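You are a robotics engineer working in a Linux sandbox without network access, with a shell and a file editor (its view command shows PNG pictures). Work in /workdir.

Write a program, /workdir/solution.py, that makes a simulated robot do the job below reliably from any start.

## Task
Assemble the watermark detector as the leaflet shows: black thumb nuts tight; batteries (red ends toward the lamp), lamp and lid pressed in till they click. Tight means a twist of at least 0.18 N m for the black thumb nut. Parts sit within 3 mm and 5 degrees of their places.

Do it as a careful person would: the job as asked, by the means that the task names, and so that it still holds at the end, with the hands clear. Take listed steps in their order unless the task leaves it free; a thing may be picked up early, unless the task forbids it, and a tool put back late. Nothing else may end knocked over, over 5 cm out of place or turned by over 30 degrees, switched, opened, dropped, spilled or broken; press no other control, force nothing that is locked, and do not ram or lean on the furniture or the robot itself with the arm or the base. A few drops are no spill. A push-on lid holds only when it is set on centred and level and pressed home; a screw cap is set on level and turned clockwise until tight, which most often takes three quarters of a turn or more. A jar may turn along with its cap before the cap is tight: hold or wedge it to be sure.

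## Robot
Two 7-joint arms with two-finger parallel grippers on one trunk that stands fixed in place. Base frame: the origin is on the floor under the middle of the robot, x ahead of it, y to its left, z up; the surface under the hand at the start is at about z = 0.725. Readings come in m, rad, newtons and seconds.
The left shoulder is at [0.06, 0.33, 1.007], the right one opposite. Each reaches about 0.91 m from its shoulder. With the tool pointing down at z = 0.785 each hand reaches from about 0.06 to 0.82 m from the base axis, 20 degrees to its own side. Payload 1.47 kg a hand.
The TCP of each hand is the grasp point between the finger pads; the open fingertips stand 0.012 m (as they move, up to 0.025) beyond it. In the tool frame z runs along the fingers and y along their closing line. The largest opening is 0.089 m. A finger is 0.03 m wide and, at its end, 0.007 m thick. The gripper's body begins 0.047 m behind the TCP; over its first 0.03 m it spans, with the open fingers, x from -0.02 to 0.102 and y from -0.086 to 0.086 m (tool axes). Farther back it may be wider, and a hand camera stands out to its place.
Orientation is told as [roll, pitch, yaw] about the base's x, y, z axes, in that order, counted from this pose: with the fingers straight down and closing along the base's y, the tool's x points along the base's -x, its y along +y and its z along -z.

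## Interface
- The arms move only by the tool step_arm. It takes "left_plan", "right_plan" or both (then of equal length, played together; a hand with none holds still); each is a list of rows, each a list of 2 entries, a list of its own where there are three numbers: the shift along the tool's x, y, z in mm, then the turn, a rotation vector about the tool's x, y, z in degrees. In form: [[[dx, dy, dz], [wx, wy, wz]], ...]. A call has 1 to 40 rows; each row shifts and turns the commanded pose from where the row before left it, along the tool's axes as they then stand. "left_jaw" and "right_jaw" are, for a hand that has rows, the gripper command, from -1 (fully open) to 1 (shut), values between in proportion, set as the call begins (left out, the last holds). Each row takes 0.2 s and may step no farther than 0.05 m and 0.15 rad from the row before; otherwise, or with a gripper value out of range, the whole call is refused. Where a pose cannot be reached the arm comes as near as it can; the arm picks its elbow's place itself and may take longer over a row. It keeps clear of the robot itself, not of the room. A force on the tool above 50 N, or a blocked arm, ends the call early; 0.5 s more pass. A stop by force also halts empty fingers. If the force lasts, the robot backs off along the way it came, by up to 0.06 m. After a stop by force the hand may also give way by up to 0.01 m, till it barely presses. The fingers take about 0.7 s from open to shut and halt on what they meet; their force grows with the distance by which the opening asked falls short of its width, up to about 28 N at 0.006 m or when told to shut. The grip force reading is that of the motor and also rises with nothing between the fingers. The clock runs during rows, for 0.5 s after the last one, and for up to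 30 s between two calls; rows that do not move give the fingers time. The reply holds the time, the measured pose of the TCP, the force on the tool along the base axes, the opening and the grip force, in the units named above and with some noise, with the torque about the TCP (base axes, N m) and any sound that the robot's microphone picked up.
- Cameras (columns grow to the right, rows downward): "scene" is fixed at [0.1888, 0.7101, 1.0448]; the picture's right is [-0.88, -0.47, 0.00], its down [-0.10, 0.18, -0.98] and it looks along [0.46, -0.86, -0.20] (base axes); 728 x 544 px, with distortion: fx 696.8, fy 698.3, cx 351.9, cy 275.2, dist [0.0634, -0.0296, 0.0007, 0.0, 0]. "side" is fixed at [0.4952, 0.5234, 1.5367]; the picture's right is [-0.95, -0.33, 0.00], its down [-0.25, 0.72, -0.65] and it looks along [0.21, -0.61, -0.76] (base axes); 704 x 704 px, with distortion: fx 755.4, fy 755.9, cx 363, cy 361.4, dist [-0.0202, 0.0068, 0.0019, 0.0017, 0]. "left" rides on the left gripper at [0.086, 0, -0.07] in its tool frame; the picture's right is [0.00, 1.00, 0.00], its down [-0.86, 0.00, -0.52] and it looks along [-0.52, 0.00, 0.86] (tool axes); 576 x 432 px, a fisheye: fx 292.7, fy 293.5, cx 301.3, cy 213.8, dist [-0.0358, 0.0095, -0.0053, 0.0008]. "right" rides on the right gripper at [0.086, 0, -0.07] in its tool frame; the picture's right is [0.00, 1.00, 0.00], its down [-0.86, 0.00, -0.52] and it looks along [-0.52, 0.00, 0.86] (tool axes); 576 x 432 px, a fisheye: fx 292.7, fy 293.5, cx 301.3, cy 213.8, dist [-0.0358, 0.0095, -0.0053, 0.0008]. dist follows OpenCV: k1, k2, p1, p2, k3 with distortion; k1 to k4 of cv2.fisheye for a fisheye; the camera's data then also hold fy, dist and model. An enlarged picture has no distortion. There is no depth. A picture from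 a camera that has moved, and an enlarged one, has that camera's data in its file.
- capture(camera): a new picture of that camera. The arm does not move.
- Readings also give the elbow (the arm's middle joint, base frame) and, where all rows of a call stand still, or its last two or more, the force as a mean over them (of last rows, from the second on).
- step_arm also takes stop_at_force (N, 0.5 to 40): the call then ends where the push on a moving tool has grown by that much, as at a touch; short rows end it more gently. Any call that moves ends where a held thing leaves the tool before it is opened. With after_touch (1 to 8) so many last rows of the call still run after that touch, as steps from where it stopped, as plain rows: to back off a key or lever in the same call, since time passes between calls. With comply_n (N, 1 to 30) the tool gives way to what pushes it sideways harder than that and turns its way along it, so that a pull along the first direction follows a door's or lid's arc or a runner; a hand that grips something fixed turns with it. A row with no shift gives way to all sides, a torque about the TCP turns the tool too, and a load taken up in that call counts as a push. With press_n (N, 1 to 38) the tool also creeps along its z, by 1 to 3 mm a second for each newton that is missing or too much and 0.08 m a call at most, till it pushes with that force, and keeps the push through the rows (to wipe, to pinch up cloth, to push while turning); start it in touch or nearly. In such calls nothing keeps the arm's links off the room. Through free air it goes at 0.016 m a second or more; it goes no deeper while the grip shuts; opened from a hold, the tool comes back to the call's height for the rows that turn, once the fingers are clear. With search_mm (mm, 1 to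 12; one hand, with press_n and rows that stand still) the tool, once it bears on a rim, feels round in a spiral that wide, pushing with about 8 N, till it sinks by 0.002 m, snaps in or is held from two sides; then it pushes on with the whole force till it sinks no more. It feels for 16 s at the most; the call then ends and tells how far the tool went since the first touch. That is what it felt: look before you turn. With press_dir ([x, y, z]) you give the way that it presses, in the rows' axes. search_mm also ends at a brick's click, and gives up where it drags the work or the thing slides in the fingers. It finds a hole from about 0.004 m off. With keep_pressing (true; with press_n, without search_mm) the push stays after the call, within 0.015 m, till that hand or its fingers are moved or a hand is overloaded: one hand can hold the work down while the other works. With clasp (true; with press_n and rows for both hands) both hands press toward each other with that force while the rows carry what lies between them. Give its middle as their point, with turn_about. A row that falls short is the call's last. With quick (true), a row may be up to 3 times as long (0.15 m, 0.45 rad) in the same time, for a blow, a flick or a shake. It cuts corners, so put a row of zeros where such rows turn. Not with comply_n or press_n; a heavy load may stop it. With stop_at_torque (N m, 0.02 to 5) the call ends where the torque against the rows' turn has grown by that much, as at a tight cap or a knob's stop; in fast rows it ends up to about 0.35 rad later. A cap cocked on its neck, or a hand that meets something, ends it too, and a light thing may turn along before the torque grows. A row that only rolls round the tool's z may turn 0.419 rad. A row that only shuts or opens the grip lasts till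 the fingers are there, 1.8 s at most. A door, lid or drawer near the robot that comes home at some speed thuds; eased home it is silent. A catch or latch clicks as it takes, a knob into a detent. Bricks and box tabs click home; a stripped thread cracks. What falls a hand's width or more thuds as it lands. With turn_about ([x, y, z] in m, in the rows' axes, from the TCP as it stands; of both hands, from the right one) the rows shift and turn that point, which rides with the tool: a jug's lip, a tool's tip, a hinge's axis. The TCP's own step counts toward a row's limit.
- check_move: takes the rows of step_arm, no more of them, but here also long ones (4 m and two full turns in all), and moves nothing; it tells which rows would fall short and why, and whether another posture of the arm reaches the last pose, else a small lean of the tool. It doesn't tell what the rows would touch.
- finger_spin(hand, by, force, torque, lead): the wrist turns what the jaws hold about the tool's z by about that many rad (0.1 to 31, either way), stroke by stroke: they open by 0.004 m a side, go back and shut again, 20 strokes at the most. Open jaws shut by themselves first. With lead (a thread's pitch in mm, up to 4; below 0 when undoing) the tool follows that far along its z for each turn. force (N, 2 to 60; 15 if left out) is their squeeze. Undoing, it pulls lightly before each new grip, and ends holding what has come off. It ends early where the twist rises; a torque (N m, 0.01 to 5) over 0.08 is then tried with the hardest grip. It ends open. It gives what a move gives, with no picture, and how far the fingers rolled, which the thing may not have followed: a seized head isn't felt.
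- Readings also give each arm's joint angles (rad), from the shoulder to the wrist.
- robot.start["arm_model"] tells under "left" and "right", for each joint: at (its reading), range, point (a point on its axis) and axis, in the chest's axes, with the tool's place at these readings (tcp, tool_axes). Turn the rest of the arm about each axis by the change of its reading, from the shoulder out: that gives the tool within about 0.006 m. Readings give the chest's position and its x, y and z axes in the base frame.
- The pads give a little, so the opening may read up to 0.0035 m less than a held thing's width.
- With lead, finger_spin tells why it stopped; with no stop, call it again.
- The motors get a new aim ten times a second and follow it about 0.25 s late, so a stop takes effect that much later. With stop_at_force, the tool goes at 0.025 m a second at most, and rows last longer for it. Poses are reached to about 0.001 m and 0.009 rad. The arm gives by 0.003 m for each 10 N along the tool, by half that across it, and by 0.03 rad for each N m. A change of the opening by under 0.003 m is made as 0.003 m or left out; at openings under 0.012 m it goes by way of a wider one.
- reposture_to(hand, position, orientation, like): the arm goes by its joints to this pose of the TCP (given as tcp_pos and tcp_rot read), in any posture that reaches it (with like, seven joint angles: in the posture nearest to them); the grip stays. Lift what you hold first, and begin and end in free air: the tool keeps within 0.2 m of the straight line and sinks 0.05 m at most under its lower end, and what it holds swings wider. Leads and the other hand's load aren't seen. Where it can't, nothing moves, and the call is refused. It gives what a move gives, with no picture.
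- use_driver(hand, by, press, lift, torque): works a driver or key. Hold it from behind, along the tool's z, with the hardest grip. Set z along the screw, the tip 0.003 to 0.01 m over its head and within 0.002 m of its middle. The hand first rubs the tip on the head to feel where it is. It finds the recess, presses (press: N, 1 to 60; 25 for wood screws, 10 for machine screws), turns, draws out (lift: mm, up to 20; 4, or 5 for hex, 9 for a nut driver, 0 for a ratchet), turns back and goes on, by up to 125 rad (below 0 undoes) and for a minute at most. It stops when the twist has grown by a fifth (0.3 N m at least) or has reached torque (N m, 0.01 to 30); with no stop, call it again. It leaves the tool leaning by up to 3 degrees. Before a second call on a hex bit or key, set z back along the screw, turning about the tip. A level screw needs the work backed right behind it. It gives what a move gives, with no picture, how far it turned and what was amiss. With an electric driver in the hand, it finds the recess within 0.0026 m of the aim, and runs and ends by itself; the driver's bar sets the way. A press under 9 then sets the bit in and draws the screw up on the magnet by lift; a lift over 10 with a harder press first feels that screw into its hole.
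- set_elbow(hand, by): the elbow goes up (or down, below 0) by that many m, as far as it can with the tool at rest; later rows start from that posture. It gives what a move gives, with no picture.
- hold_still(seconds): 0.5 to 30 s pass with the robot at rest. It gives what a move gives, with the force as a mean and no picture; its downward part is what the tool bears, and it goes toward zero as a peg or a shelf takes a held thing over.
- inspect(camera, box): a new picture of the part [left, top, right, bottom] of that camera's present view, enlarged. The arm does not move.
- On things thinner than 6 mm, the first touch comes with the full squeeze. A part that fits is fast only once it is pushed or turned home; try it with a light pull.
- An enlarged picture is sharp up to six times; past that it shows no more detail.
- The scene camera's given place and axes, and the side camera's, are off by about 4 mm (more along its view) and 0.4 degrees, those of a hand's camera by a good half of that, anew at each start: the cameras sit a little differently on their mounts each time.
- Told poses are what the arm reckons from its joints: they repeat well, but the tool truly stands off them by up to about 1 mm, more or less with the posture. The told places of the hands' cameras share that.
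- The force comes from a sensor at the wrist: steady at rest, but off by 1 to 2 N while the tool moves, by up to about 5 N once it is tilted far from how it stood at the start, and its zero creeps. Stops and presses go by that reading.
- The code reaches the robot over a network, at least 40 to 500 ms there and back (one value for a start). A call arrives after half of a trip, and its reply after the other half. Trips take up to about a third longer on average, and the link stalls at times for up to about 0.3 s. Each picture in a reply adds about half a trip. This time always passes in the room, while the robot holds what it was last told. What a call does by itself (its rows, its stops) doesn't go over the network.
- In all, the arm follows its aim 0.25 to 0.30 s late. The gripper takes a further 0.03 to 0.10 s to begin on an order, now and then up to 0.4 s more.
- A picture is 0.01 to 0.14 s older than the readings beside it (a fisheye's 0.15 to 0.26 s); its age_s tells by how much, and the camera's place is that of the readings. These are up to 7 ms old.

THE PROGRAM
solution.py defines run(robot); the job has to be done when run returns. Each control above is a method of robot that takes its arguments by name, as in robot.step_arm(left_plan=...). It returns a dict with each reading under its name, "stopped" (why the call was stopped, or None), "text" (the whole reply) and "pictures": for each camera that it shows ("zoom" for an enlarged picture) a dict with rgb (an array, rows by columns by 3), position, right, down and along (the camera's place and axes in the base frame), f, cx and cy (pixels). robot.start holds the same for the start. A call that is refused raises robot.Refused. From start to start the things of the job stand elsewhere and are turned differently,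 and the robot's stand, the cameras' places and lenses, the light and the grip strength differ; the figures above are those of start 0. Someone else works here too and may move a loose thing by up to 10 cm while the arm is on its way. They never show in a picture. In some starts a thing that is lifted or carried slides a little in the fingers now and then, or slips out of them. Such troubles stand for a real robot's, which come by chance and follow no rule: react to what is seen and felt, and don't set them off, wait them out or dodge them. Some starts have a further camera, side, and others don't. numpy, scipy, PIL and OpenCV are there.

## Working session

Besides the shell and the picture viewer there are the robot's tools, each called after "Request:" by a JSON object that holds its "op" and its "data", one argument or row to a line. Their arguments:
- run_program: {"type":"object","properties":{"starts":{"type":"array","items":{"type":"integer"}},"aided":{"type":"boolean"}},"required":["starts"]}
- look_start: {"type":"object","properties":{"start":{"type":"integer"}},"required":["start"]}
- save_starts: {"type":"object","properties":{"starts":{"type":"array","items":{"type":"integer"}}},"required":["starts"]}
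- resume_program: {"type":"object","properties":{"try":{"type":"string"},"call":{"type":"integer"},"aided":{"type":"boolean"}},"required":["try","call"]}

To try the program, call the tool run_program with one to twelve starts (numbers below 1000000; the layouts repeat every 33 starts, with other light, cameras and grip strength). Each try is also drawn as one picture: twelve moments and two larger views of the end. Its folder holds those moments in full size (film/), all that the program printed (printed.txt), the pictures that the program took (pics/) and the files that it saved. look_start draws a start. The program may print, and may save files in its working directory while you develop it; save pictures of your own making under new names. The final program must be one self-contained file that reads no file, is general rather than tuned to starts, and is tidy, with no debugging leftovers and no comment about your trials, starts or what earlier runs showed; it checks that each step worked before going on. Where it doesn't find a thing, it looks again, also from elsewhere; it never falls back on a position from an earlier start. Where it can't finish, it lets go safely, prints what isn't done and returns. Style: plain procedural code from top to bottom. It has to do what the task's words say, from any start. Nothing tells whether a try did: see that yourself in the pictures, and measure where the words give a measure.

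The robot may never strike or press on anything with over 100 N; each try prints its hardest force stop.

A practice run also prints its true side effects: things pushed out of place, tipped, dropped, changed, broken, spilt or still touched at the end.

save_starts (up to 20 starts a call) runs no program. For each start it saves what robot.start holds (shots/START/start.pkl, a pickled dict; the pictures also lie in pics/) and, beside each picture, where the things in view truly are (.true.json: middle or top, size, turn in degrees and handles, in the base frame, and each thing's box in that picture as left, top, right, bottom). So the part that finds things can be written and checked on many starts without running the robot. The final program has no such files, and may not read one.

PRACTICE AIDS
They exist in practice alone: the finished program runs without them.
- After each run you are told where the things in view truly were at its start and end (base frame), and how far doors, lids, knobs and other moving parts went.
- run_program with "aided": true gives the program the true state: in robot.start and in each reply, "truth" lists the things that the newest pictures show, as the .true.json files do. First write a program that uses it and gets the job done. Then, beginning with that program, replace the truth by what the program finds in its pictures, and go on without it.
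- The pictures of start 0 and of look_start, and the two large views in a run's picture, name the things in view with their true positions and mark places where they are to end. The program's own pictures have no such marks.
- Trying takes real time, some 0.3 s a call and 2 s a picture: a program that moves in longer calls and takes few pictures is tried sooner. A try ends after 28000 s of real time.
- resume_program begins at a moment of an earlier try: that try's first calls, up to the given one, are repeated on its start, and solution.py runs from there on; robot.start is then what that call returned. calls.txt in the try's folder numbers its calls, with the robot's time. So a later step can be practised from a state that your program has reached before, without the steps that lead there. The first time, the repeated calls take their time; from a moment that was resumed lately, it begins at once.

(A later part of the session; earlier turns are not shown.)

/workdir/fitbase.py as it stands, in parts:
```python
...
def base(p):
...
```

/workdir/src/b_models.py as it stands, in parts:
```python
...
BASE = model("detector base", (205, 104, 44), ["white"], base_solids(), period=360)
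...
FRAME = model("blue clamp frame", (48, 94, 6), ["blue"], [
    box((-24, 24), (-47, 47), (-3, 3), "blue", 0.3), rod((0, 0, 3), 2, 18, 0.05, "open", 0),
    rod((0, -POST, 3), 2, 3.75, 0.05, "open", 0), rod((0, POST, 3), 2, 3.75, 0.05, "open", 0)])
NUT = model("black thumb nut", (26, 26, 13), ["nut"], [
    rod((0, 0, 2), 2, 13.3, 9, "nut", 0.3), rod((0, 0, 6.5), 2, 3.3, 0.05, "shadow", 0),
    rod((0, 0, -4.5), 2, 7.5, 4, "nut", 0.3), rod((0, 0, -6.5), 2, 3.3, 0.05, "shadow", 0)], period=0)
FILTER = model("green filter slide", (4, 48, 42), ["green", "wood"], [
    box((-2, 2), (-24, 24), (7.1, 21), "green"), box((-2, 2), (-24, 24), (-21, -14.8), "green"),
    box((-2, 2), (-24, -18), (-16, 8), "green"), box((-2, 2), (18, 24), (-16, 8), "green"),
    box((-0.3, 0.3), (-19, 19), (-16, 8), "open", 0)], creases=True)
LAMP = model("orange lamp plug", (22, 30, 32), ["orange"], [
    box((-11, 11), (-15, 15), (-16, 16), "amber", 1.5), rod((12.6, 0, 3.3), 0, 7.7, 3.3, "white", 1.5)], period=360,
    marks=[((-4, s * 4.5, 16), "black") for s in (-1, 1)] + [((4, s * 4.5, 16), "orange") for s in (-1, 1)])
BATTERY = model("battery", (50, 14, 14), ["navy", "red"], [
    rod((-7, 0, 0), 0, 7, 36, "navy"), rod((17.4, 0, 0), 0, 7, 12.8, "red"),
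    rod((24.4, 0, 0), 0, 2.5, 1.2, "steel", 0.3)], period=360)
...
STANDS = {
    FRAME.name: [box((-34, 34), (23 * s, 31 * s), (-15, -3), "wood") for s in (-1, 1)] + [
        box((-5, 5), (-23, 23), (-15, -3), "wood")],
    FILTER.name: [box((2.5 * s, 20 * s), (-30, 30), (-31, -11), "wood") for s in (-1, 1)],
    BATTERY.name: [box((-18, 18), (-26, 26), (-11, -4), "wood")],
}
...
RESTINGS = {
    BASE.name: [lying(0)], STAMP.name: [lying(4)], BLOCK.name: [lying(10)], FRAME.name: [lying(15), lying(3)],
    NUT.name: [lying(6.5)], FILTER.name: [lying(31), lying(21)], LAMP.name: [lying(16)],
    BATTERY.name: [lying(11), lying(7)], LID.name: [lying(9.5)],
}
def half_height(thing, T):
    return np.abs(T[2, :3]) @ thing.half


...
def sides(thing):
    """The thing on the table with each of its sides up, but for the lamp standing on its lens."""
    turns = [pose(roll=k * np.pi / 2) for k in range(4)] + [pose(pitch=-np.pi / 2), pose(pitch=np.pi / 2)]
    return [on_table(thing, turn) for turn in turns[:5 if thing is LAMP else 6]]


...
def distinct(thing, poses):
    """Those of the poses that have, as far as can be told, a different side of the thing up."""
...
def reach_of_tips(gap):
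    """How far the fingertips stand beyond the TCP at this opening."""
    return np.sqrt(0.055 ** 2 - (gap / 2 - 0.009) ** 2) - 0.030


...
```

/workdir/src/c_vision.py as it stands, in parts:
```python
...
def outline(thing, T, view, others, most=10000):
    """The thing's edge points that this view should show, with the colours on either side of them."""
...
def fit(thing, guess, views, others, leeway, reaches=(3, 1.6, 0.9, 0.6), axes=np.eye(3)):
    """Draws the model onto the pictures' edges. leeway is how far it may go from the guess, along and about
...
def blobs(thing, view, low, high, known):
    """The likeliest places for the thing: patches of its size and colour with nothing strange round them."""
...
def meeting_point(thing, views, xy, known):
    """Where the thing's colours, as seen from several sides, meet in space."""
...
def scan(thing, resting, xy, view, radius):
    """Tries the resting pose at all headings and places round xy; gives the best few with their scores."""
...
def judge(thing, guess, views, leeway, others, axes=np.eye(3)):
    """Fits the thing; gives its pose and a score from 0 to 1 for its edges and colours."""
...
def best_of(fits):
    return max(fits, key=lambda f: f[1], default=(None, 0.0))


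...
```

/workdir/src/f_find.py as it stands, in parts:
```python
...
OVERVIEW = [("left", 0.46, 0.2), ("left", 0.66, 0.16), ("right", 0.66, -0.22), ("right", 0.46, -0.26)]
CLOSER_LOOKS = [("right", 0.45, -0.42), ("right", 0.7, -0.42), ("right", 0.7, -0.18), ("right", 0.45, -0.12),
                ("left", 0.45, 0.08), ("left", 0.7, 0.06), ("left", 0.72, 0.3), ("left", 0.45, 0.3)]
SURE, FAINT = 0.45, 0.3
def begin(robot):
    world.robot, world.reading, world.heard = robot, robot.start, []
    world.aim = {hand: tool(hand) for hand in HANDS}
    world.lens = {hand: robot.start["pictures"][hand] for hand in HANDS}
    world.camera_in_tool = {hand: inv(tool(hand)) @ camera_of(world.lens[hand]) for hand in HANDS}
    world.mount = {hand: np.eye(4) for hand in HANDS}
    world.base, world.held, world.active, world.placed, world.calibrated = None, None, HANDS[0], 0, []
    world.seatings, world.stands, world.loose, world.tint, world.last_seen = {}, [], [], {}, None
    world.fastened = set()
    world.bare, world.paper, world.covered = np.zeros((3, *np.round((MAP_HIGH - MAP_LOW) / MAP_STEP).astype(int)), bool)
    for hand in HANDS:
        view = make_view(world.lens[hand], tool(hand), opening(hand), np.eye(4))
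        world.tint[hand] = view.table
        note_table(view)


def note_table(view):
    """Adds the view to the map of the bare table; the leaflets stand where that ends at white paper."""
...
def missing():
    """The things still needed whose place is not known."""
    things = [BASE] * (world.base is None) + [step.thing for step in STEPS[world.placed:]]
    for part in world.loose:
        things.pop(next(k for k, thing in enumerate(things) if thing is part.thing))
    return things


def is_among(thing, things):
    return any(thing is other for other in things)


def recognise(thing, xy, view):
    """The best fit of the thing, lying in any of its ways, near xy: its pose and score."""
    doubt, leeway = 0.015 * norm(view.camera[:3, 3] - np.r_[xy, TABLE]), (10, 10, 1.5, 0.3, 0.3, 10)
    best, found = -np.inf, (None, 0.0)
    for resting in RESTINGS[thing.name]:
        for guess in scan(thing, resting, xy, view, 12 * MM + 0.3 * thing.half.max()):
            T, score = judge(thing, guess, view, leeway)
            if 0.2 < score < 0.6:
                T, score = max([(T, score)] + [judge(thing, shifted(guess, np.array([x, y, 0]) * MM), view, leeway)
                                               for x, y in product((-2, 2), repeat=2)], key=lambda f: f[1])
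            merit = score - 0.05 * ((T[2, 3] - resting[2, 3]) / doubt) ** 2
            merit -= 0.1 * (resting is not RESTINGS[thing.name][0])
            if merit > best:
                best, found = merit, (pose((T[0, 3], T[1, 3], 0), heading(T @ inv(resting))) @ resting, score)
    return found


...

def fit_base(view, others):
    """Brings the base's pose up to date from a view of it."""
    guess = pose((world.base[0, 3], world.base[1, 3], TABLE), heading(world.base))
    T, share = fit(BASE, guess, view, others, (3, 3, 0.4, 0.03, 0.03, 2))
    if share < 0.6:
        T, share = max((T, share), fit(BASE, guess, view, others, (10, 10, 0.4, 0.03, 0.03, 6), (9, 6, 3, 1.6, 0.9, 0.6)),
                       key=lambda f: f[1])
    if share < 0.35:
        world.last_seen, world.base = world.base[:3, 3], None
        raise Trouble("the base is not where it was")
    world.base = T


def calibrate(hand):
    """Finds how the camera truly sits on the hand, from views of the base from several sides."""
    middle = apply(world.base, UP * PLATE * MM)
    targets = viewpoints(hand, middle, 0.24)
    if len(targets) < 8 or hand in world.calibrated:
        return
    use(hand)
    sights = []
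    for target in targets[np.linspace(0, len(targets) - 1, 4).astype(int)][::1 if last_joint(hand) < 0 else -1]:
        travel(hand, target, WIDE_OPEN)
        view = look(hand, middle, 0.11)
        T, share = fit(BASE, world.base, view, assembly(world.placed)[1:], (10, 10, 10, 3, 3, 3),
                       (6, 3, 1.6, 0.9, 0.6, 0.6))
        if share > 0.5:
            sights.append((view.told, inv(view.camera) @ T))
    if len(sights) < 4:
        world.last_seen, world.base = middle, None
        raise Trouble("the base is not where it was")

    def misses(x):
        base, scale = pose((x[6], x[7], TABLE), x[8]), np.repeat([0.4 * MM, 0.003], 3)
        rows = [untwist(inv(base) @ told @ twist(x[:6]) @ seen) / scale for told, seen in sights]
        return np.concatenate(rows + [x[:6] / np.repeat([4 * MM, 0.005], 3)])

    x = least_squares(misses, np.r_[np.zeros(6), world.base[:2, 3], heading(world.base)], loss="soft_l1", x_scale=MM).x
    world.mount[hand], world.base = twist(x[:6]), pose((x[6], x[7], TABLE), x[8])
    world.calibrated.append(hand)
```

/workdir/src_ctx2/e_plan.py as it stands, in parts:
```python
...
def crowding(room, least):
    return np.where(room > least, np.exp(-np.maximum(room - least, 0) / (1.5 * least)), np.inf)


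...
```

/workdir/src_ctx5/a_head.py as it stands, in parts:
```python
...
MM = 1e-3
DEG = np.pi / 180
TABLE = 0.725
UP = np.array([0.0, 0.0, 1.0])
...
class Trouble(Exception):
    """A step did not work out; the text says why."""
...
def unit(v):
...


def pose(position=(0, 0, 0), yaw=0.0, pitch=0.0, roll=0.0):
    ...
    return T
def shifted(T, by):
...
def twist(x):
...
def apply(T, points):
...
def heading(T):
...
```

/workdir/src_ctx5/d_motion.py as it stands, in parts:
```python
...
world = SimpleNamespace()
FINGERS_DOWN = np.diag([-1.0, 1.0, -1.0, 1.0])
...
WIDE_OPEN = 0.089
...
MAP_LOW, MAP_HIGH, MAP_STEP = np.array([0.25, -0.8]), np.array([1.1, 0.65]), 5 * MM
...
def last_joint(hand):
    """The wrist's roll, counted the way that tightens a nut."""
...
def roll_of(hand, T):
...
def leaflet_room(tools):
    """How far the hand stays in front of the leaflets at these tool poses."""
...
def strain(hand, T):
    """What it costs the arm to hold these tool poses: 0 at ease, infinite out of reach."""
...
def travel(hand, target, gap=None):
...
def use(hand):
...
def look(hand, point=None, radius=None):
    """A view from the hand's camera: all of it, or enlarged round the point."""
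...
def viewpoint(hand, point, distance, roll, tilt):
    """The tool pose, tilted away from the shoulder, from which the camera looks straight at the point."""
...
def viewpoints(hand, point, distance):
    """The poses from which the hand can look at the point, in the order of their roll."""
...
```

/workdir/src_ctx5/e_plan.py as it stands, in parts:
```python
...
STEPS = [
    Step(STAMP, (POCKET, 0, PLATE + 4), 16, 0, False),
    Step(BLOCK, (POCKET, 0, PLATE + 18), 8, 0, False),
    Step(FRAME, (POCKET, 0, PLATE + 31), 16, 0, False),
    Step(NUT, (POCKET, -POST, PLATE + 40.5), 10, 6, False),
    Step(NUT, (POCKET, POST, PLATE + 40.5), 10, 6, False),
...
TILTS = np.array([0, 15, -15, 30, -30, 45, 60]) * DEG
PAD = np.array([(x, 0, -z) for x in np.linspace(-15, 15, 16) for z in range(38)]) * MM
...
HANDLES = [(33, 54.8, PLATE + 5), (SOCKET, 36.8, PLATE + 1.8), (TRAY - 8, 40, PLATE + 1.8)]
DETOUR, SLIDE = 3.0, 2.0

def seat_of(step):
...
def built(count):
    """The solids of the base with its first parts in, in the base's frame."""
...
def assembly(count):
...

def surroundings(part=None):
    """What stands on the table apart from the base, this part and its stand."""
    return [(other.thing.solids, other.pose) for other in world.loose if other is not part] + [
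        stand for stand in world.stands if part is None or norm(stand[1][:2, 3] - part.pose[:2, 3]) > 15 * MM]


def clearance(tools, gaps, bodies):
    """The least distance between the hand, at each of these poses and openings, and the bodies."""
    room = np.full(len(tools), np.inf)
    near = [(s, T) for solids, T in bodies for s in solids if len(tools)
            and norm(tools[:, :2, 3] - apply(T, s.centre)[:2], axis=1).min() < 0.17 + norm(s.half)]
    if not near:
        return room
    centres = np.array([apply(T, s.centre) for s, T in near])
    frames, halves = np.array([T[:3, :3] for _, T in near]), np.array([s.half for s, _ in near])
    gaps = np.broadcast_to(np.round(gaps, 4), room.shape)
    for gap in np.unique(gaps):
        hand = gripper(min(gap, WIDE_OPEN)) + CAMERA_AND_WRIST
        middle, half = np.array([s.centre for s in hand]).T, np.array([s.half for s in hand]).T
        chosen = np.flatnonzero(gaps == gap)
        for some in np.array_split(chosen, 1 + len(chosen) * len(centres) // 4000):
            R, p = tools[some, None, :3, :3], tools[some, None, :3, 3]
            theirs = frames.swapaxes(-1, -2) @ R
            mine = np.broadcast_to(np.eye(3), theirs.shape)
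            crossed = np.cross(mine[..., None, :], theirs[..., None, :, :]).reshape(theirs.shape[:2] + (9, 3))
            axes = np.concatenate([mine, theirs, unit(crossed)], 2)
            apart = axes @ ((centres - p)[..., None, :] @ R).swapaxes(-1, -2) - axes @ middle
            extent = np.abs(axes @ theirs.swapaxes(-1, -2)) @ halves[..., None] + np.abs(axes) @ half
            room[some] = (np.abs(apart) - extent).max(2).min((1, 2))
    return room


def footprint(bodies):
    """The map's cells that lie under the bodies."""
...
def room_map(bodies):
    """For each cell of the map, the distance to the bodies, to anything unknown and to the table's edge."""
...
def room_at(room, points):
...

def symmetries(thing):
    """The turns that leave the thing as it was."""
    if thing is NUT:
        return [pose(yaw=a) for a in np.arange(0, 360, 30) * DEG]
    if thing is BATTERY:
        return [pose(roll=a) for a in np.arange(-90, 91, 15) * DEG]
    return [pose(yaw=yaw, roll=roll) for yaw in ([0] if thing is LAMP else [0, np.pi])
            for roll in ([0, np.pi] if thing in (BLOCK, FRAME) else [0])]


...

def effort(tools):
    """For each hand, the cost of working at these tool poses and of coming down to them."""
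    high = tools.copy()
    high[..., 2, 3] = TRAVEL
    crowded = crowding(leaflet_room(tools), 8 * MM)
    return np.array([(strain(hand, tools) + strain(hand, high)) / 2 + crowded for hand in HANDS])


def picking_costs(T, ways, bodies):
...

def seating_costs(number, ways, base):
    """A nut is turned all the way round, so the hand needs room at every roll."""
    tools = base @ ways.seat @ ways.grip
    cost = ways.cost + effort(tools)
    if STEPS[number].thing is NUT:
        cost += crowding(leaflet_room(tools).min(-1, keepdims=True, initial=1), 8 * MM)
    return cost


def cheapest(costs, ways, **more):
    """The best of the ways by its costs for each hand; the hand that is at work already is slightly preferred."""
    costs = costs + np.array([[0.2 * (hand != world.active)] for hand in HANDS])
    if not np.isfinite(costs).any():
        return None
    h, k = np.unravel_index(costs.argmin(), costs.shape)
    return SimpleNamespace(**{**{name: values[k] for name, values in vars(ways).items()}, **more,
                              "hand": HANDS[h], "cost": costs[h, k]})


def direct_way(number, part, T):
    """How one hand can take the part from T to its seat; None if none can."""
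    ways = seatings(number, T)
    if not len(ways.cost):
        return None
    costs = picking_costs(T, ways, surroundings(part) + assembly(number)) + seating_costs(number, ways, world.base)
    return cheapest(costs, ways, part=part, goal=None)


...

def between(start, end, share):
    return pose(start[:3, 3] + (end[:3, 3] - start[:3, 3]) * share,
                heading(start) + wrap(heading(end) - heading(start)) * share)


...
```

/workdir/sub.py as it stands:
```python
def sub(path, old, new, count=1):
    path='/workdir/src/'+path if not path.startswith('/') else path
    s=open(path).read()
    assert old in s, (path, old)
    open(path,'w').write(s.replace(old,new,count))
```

```bash
cd /workdir && python3 - <<'EOF'
import re
from sub import sub
def between(f, a, b, new):
    p='/workdir/src/'+f; s=open(p).read(); i=s.index(a); j=s.index(b,i) if b else len(s)
    open(p,'w').write(s[:i]+new+s[j:])
open('/workdir/sub.py','a').write('''
def between(f, a, b, new):
    p='/workdir/src/'+f; s=open(p).read(); i=s.index(a); j=s.index(b,i+1) if b else len(s)
    open(p,'w').write(s[:i]+new+s[j:])
''')
# ---------------- planning
sub('e_plan.py','DETOUR, SLIDE = 3.0, 2.0','''# The axes along which a thing may be gripped, and what each costs; other things may be gripped along any.
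GRIP_AXES = {FRAME.name: {0: 0}, NUT.name: {0: 0, 1: 0}, FILTER.name: {0: 2, 1: 0, 2: 0}, LAMP.name: {1: 0, 2: 0},
             BATTERY.name: {0: 0, 1: 2, 2: 2}}
ASIDES = {FILTER.name: (0, -6, 6, -12, 12), BATTERY.name: (0, -6, 6)}
DETOUR, SLIDE, TURN_OVER = 3.0, 2.0, 30.0''')
between('e_plan.py','def surroundings(','def clearance(','''def surroundings(part=None):
    """What stands on the table apart from the base and this part."""
    return [(other.thing.solids, other.pose) for other in world.loose if other is not part] + world.stands


''')
between('e_plan.py','def symmetries(','def effort(','''def levelled(T):
    """The pose turned the least way that sets one of its axes upright."""
    k = np.abs(T[2, :3]).argmax()
    level = T.copy()
    level[:3, :3] = Rotation.align_vectors([UP], [T[:3, k] * np.sign(T[2, k])])[0].as_matrix() @ T[:3, :3]
    return level


def lean_cost(tools):
    """The fingers should close level, and neither the camera nor the wrist may come down to the table."""
    tilt, slant = np.arcsin(np.clip(tools[..., 2, 0], -1, 1)), np.abs(tools[..., 2, 1])
    fine = (slant < 0.6) & (tools[..., 2, 2] < 0) & (tilt > -33 * DEG) & (tilt < 63 * DEG)
    return np.where(fine, (tilt / 0.6) ** 2 + (slant / 0.25) ** 2, np.inf)


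def tips_over_table(tools, widths):
    up = tools[..., 2, :]
    return (up[..., 3] + up[..., 2] * reach_of_tips(widths) - np.abs(up[..., 0]) * 15 * MM
            - np.abs(up[..., 1]) * (widths / 2 + 13 * MM) - TABLE)


def holds(thing, T):
    """Ways to grip the thing as it lies level at T: tool pose in its own frame, width and cost."""
    for k, cost in GRIP_AXES.get(thing.name, {0: 0, 1: 0, 2: 0}).items():
        if abs(T[2, k]) > 0.5:
            continue
        width, height, depths, turns = 2 * thing.half[k], half_height(thing, T), (13, 10, 6.5, 3), (0, 180)
        if thing is NUT and abs(T[2, 2]) > 0.5:
            turns = (0, 30, 60, 180, 210, 240)
        elif thing is NUT or (thing is BATTERY and k > 0 and abs(T[2, 0]) < 0.5):
            height, depths = 0, (6.5, 3, 1.6)  # lying on its side, it is touched at half its height only
        depths = [d * MM for d in depths if d * MM < T[2, 3] + height - TABLE - 0.9 * MM]
        for turn, tilt, depth, aside in product(turns, TILTS, depths, ASIDES.get(thing.name, [0])):
            hand = pose(yaw=np.arctan2(T[1, k], T[0, k]) + (turn - 90) * DEG, pitch=tilt) @ FINGERS_DOWN
            pad = apply(hand, PAD + UP * reach_of_tips(width))
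            lift = height - depth - pad[:, 2].min()
            middle = pad[pad[:, 2] + lift < height].mean(0)
            hand[:3, 3] = T[:3, 3] + [-middle[0], -middle[1], lift] + aside * MM * unit(hand[:3, 0] * [1, 1, 0])
            wanted = min(depths[0], (10 if thing in (NUT, BATTERY) else 13) * MM)
            yield inv(T) @ hand, width, cost + ((depth - wanted) / (6 * MM)) ** 2 + abs(aside) * 0.03


def grasps(thing, *poses):
    """The ways to grip the thing that serve at all these poses."""
    rows = [row for T in poses for row in holds(thing, levelled(T))]
    grip, width, cost = (np.array([row[k] for row in rows]) for k in range(3))
    grip = grip.reshape(-1, 4, 4)
    for T in poses:
        cost = cost + np.where(tips_over_table(T @ grip, width) > 0.5 * MM, lean_cost(T @ grip), np.inf)
    keep = np.unique(np.round(grip, 4) + 0.0, axis=0, return_index=True)[1] if rows else np.arange(0)
    keep = keep[np.isfinite(cost[keep])]
    return SimpleNamespace(grip=grip[keep], width=width[keep], cost=cost[keep])


def letting_go(width):
    return np.maximum(width + 6 * MM, 14 * MM)


def seatings(number, T):
    """The grasps of a part lying at T with which the fingers have room at its seat."""
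    step = STEPS[number]
    key = (number, tuple(np.round(T[2, :3], 2)), round((T[2, 3] - TABLE) / MM))
    if key not in world.seatings:
        ways = grasps(step.thing, T)
        seats = seat_of(step) @ np.array(symmetries(step.thing))
        tools = seats[:, None] @ ways.grip
        lean = lean_cost(tools)
        i, j = np.nonzero((lean < (0.01 if step.thing is NUT else np.inf)) & (np.abs(tools[..., 2, 1]) < 0.1))
        raised = pose(UP * (step.rest + (step.thing is BATTERY) * 1.8) * MM) @ tools[i, j]
        room = np.minimum(*(clearance(raised, gap, built(number)) for gap in (ways.width[j], letting_go(ways.width[j]))))
        cost = ways.cost[j] + lean[i, j] + crowding(room, 0.8 * MM)
        i, j, cost = (x[np.isfinite(cost)] for x in (i, j, cost))
        world.seatings[key] = SimpleNamespace(grip=ways.grip[j], width=ways.width[j], seat=seats[i], cost=cost)
    return world.seatings[key]


''')
between('e_plan.py','def seating_costs(','def cheapest(','''def seating_effort(number, tools):
    """A nut is turned all the way round, so the hand needs room at every roll."""
    if STEPS[number].thing is NUT:
        return effort(tools) + crowding(leaflet_room(tools).min(-1, keepdims=True, initial=1), 8 * MM)
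    return effort(tools)


def alike(tools, costs):
    """Of the tool poses that are turned alike, one for all, and for each hand the least of their costs."""
    _, first, group = np.unique(np.round(tools[:, :3, :3], 2) + 0.0, axis=0, return_index=True, return_inverse=True)
    least = np.full((2, len(first)), np.inf)
    np.minimum.at(least, (slice(None), group.ravel()), costs)
    return tools[first], least[:, None]


''')
between('e_plan.py','def direct_way(','def between(','''def direct_way(number, part):
    """How one hand can take the part to its seat; None if none can."""
    ways = seatings(number, part.pose)
    if not len(ways.cost):
        return None
    costs = ways.cost + picking_costs(part.pose, ways, surroundings(part) + assembly(number))
    return cheapest(costs + seating_effort(number, world.base @ ways.seat @ ways.grip), ways, part=part, goal=None)


def free_places(part, side):
    """Poses at which the part can be set down with this side up, those near the base and with much room first."""
    room = room_map(surroundings(part) + assembly(0))
    spots = MAP_LOW + np.argwhere(room > norm(part.thing.half) + 15 * MM) * MAP_STEP
    middle = (world.base[:2, 3] + [0.45, 0]) / 2
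    costs = norm(spots - middle, axis=1) - 2 * np.minimum(room_at(room, spots), 0.075)
    chosen = []
    for spot in spots[np.argsort(costs)[:3000]]:
        if len(chosen) < 10 and all(norm(spot - other) > 0.05 for other in chosen):
            chosen.append(spot)
    if not chosen:
        raise Trouble(f"there is no free place for the {part.thing.name}")
    return np.array([pose(np.r_[spot, 0], yaw) @ side for spot in chosen for yaw in np.arange(0, 360, 20) * DEG])


def quarter_turns(thing, T):
    """How many times the fingers have to turn the thing over till it stands as it will in its seat."""
    upright = max((T @ turn)[2, 2] for turn in symmetries(thing))
    return round(np.arccos(np.clip(upright, -1, 1)) / (np.pi / 2)) + (thing is LAMP and abs(T[2, 1]) > 0.7)


def onward(number, side):
    """The grasps that bring a part lying on this side nearer to its seat, with all that they cost each hand."""
    thing, ways = STEPS[number].thing, seatings(number, side)
    if len(ways.cost):
        return [(ways, ways.cost + seating_effort(number, world.base @ ways.seat @ ways.grip))]
    turns = quarter_turns(thing, side)
    nearer = [grasps(thing, side, other) for other in sides(thing) if quarter_turns(thing, other) == turns - 1]
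    return [(ways, np.tile(ways.cost + TURN_OVER * turns, (2, 1))) for ways in nearer if len(ways.cost)]


def detour(number, part, side):
    """How one hand can set the part down on this side where a hand can take it further; None if none can."""
    first = grasps(part.thing, part.pose, side)
    if not len(first.cost):
        return None
    bodies, goals, after = surroundings(part) + assembly(number), free_places(part, side), onward(number, side)
    picking = first.cost + picking_costs(part.pose, first, bodies)

    def roughly(ways, costs):
        grips, least = alike(ways.grip, costs)
        return (least + effort(goals[:, None] @ grips)).min((0, 2))

    rough = roughly(first, picking) + np.min([roughly(*way) for way in after] + [np.full(len(goals), np.inf)], 0)
    rough += np.arange(len(goals)) * 0.002
    options = []
    for goal in goals[[k for k in np.argsort(rough)[:6] if np.isfinite(rough[k])]]:
        way = cheapest(picking + picking_costs(goal, first, bodies), first, part=part, goal=goal)
        if way:
            way.cost += DETOUR + min((costs + picking_costs(goal, ways, bodies)).min() for ways, costs in after)
            options.append(way)
    return best_way(options)


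def best_way(ways):
    return min((way for way in ways if way and way.cost < np.inf), key=lambda way: way.cost, default=None)


def choose(number):
    """The best way to go on with this step."""
    thing = STEPS[number].thing
    parts = [part for part in world.loose if part.thing is thing]
    way = best_way(direct_way(number, part) for part in parts)
    if way and way.cost < DETOUR + 1:
        return way
    return best_way([way] + [detour(number, part, side) for part in parts for side in sides(thing)
                             if quarter_turns(thing, side) <= max(quarter_turns(thing, part.pose), not way)])


def outlook(number, bases):
    """What the steps from this one on would cost with the base at each of these places."""
    total, parts = np.zeros(len(bases)), list(world.loose)
    for n, step in list(enumerate(STEPS))[number:]:
        k = next((k for k, part in enumerate(parts) if part.thing is step.thing), None)
        part = None if k is None else parts.pop(k)
        T = part.pose if part and len(seatings(n, part.pose).cost) else RESTINGS[step.thing.name][0]
        ways, possible = seatings(n, T), np.isfinite(total)
        picking = np.minimum(picking_costs(T, ways, surroundings(part)), DETOUR * (1 + (step.thing is FILTER)))
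        tools, least = alike(ways.seat @ ways.grip, ways.cost + picking)
        total[possible] += (least + seating_effort(n, bases[possible, None] @ tools)).min((0, 2))
    return total


''')
# ---------------- finding
sub('f_find.py','''    world.fastened = set()
''','''    world.fastened, world.handled, world.dismissed = set(), set(), []
''')
between('f_find.py','def recognise(','def fit_base(','''def companions(thing, T):
    """What goes with the thing at T and hides some of it."""
    if thing is BASE:
        return [(solids, T @ seat) for solids, seat in built(world.placed)[1:]]
    return [(STANDS[thing.name], T)] if thing is FILTER and T[2, 2] > 0.99 and T[2, 3] < TABLE + 36 * MM else []


def laid(T, resting):
    """The resting pose at the place and heading of T."""
    return pose((T[0, 3], T[1, 3], 0), heading(T @ inv(resting))) @ resting


def recognise(thing, xy, view, restings):
    """The best fit of the thing, resting in one of these ways, near xy: its pose and score."""
    doubt, leeway = 0.015 * norm(view.camera[:3, 3] - np.r_[xy, TABLE]), (10, 10, 1.5, 0.3, 0.3, 10)
    best, found = -np.inf, (None, 0.0)
    for resting in restings:
        for guess, _ in scan(thing, resting, xy, view, 12 * MM + 0.3 * thing.half.max()):
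            others = companions(thing, guess)
            T, score = judge(thing, guess, [view], leeway, others)
            if 0.2 < score < 0.6:
                T, score = best_of([(T, score)] + [judge(thing, shifted(guess, np.array([x, y, 0]) * MM), [view], leeway,
                                                         others) for x, y in product((-2, 2), repeat=2)])
            merit = score - 0.05 * ((T[2, 3] - resting[2, 3]) / doubt) ** 2 - 0.1 * (resting is not restings[0])
            if merit > best:
                best, found = merit, (laid(T, resting), score)
    return found


def fathom(thing, views, xy, known):
    """The best fit of a thing near xy that may lie any way up, on the table or on something else."""
    middle, fits = meeting_point(thing, views, xy, known), []
    for resting in RESTINGS[thing.name] + distinct(thing, sides(thing))[1:]:
        for guess, _ in scan(thing, resting, (xy + middle[:2]) / 2, views[0], 20 * MM):
            T, score = judge(thing, guess, views, (10, 10, 0.5, 0.3, 0.3, 10), known)
            fits.append((laid(T, resting), score, 1.15))
    ups = sorted(product(range(-2, 3), repeat=3), key=lambda up: (abs(up[1]), -np.abs(up).max() / (norm(up) + 0.1)))
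    attitudes = [twist(np.r_[0, 0, middle[2], Rotation.align_vectors([UP], [up])[0].as_rotvec()])
                 for up in ups if np.abs(up).max() == 2]
    guesses = [guess for T in distinct(thing, attitudes) for guess in scan(thing, T, middle[:2], views[0], 12 * MM)]
    for guess, _ in sorted(guesses, key=lambda guess: -guess[1])[:20]:
        T, _ = fit(thing, guess, views, [], (8, 8, 8, 15, 15, 15), (6, 4, 3))
        fits.append(judge(thing, T, views, (5, 5, 5, 10, 10, 10), known) + (1,))
    merits = [score * bonus * sum(outline(thing, T, view, known).count for view in views) ** 0.3
              for T, score, bonus in fits]
    return fits[np.argmax(merits)][:2] if fits else (None, 0.0)


def examine(hand, thing, xy, known):
    """Looks from two sides at a thing that has been out of control; gives its pose and score."""
    point = np.r_[xy, TABLE + 25 * MM]
    targets, views = viewpoints(hand, point, 0.21), []
    if not len(targets):
        return None, 0.0
    rolls = roll_of(hand, targets)
    first = np.abs(rolls - last_joint(hand)).argmin()
    for target in targets[[first, np.abs(np.abs(rolls - rolls[first]) - 2).argmin()]]:
        travel(hand, target, WIDE_OPEN)
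        views.append(look(hand, point, norm(thing.half) + 35 * MM))
    return fathom(thing, views, xy, known)


def remember(thing, T):
    bodies = [(thing.solids, T)]
    if thing is BASE:
        world.base = T
    else:
        world.loose.append(SimpleNamespace(thing=thing, pose=T, misses=0))
    if thing.name in STANDS and np.allclose(T[2], RESTINGS[thing.name][0][2]):
        bodies.append((STANDS[thing.name], T))
        world.stands.append(bodies[-1])
    world.covered |= maximum_filter(footprint(bodies), 11 if thing is BASE else 7)


def look_for(hand, x, y, height, tilt=31 * DEG):
    """Looks down on this part of the table for whatever is missing; each likely patch gets a closer look."""
    use(hand)
    target = viewpoint(hand, np.array([x, y, TABLE]), height, 0.0, tilt)
    while (strain(hand, target) > 1 or leaflet_room(target) < 0.02) and target[0, 3] > 0.35:
        target = shifted(target, (-0.02, 0, 0))
    travel(hand, target, None if world.held and world.held.hand == hand else WIDE_OPEN)
    view = look(hand)
    low, high = np.maximum(np.array([x, y]) - height, MAP_LOW), np.minimum(np.array([x, y]) + height, MAP_HIGH)
    things = {thing.name: thing for thing in missing()}
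    for thing in [things[name] for name in things if name not in world.handled]:
        for xy in blobs(thing, view, low, high, [])[:4]:
            taken = [part.pose[:2, 3] for part in world.loose]
            taken += [] if world.base is None else [T[:2, 3] for _, T in assembly(world.placed)[1:]]
            if not is_among(thing, missing()) or any(norm(xy - other) < 15 * MM for other in taken):
                continue
            close = look(hand, np.r_[xy, TABLE + 15 * MM], norm(thing.half) + 25 * MM)
            T, score = recognise(thing, xy, close, RESTINGS[thing.name])
            if score > SURE and all(norm(T[:2, 3] - other) > 13 * MM for other in taken):
                remember(thing, T)
    note_table(view)
    for thing in [things[name] for name in things if name in world.handled and world.base is not None]:
        known = surroundings() + assembly(world.placed)
        for xy in blobs(thing, view, low, high, known)[:2]:
            if is_among(thing, missing()) and sum(norm(xy - other) < 30 * MM for other in world.dismissed) < 2:
                T, score = examine(hand, thing, xy, known)
                if score > SURE:
                    remember(thing, T)
                world.dismissed.append(xy)


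def find(things):
    """Looks where something was last seen, then all over the table, until these things are found."""
    places = [place + (0.38,) for place in OVERVIEW] + [place + (0.28, 10 * DEG) for place in CLOSER_LOOKS]
    if world.last_seen is not None:
        x, y = world.last_seen[:2]
        places.sort(key=lambda place: (place[3] < 0.3, np.hypot(place[1] - x, place[2] - y)))
        hand = "left" if y > 0 else "right"
        places = [(hand, x + 0.02, y, 0.28), (hand, x, y, 0.28, 0.0)] + places
    world.dismissed = []
    for place in places:
        if any(is_among(thing, missing()) for thing in things):
            look_for(*place)
    lacking = [thing.name for thing in things if is_among(thing, missing())]
    if lacking:
        raise Trouble("found no " + " and no ".join(lacking))


''')
sub('f_find.py','''    T, share = fit(BASE, guess, view, others, (3, 3, 0.4, 0.03, 0.03, 2))
    if share < 0.6:
        T, share = max((T, share), fit(BASE, guess, view, others, (10, 10, 0.4, 0.03, 0.03, 6), (9, 6, 3, 1.6, 0.9, 0.6)),
                       key=lambda f: f[1])
''','''    T, share = fit(BASE, guess, [view], others, (3, 3, 0.4, 0.03, 0.03, 2))
    if share < 0.6:
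        wider = fit(BASE, guess, [view], others, (10, 10, 0.4, 0.03, 0.03, 6), (9, 6, 3, 1.6, 0.9, 0.6))
        T, share = best_of([(T, share), wider])
''')
sub('f_find.py','fit(BASE, world.base, view, assembly','fit(BASE, world.base, [view], assembly')
EOF
```

```text
(no output)
```

```bash
cd /workdir; ls; wc -l src/*; cat build.sh; cat src/a_*.py
```

```text
__pycache__
body.py
build.sh
dev.py
dv.py
exp.py
exp2.py
exp3.py
exp4.py
expA.py
expB.py
fitbase.py
fitparts.py
fitparts2.py
lib0.py
mont.py
ortho.py
pics
runs
shots
solution.py
src
src_ctx2
src_ctx5
start0
sub.py
t1.py
t10.py
t11.py
t12.py
t13.py
t14.py
t15.py
t2.py
t3.py
t4.py
t5.py
t6.py
t7.py
t8.py
t9.py
tab.py
vis.py
   78 src/a_head.py
  183 src/b_models.py
  302 src/c_vision.py
  245 src/d_motion.py
  357 src/e_plan.py
  213 src/f_find.py
  377 src/g_job.py
  209 src/x_debug.py
 1964 total
#!/bin/bash
# ./build.sh final => clean file ; ./build.sh ['python line'] => debug build
cd /workdir
if [ "$1" = final ]; then cat src/[a-h]_*.py > solution.py; else cat src/[a-h]_*.py src/x_debug.py > solution.py; echo "$1" >> solution.py; fi
python3 -m py_compile solution.py
"""Assembles the watermark detector in the order of its leaflet.

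Everything is found with the two hand cameras, by fitting the outlines of simple solid models to the pictures.
Poses are 4 x 4 matrices in the robot's base frame, in metres; the models are written in millimetres.
"""
from collections import namedtuple
from itertools import product
from types import SimpleNamespace

import cv2
import numpy as np
from numpy.linalg import inv, norm
from scipy.ndimage import (binary_erosion, binary_opening, distance_transform_edt, gaussian_filter1d, grey_closing,
                           label, maximum_filter, minimum_filter1d)
from scipy.optimize import least_squares
from scipy.spatial.transform import Rotation

MM = 1e-3
DEG = np.pi / 180
TABLE = 0.725
UP = np.array([0.0, 0.0, 1.0])
HANDS = ("left", "right")


class Trouble(Exception):
    """A step did not work out; the text says why."""


# ---------------------------------------------------------------- poses

def unit(v):
    return v / np.maximum(norm(v, axis=-1, keepdims=True), 1e-12)


def pose(position=(0, 0, 0), yaw=0.0, pitch=0.0, roll=0.0):
    T = np.eye(4)
    T[:3, :3] = Rotation.from_euler("xyz", [roll, pitch, yaw]).as_matrix()
    T[:3, 3] = position
    return T


def shifted(T, by):
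    T = T.copy()
    T[:3, 3] += by
    return T


def twist(x):
    T = np.eye(4)
    T[:3, :3] = Rotation.from_rotvec(x[3:]).as_matrix()
    T[:3, 3] = x[:3]
    return T


def untwist(T):
    return np.r_[T[:3, 3], Rotation.from_matrix(T[:3, :3]).as_rotvec()]


def apply(T, points):
    return np.asarray(points) @ T[:3, :3].T + T[:3, 3]


def wrap(angle):
    return (angle + np.pi) % (2 * np.pi) - np.pi


def heading(T):
    return np.arctan2(T[1, 0], T[0, 0])


def at_height(T, z):
    return shifted(T, UP * (z - T[2, 3]))


def dot(a, b):
    return (a * b).sum(-1, keepdims=True)
```

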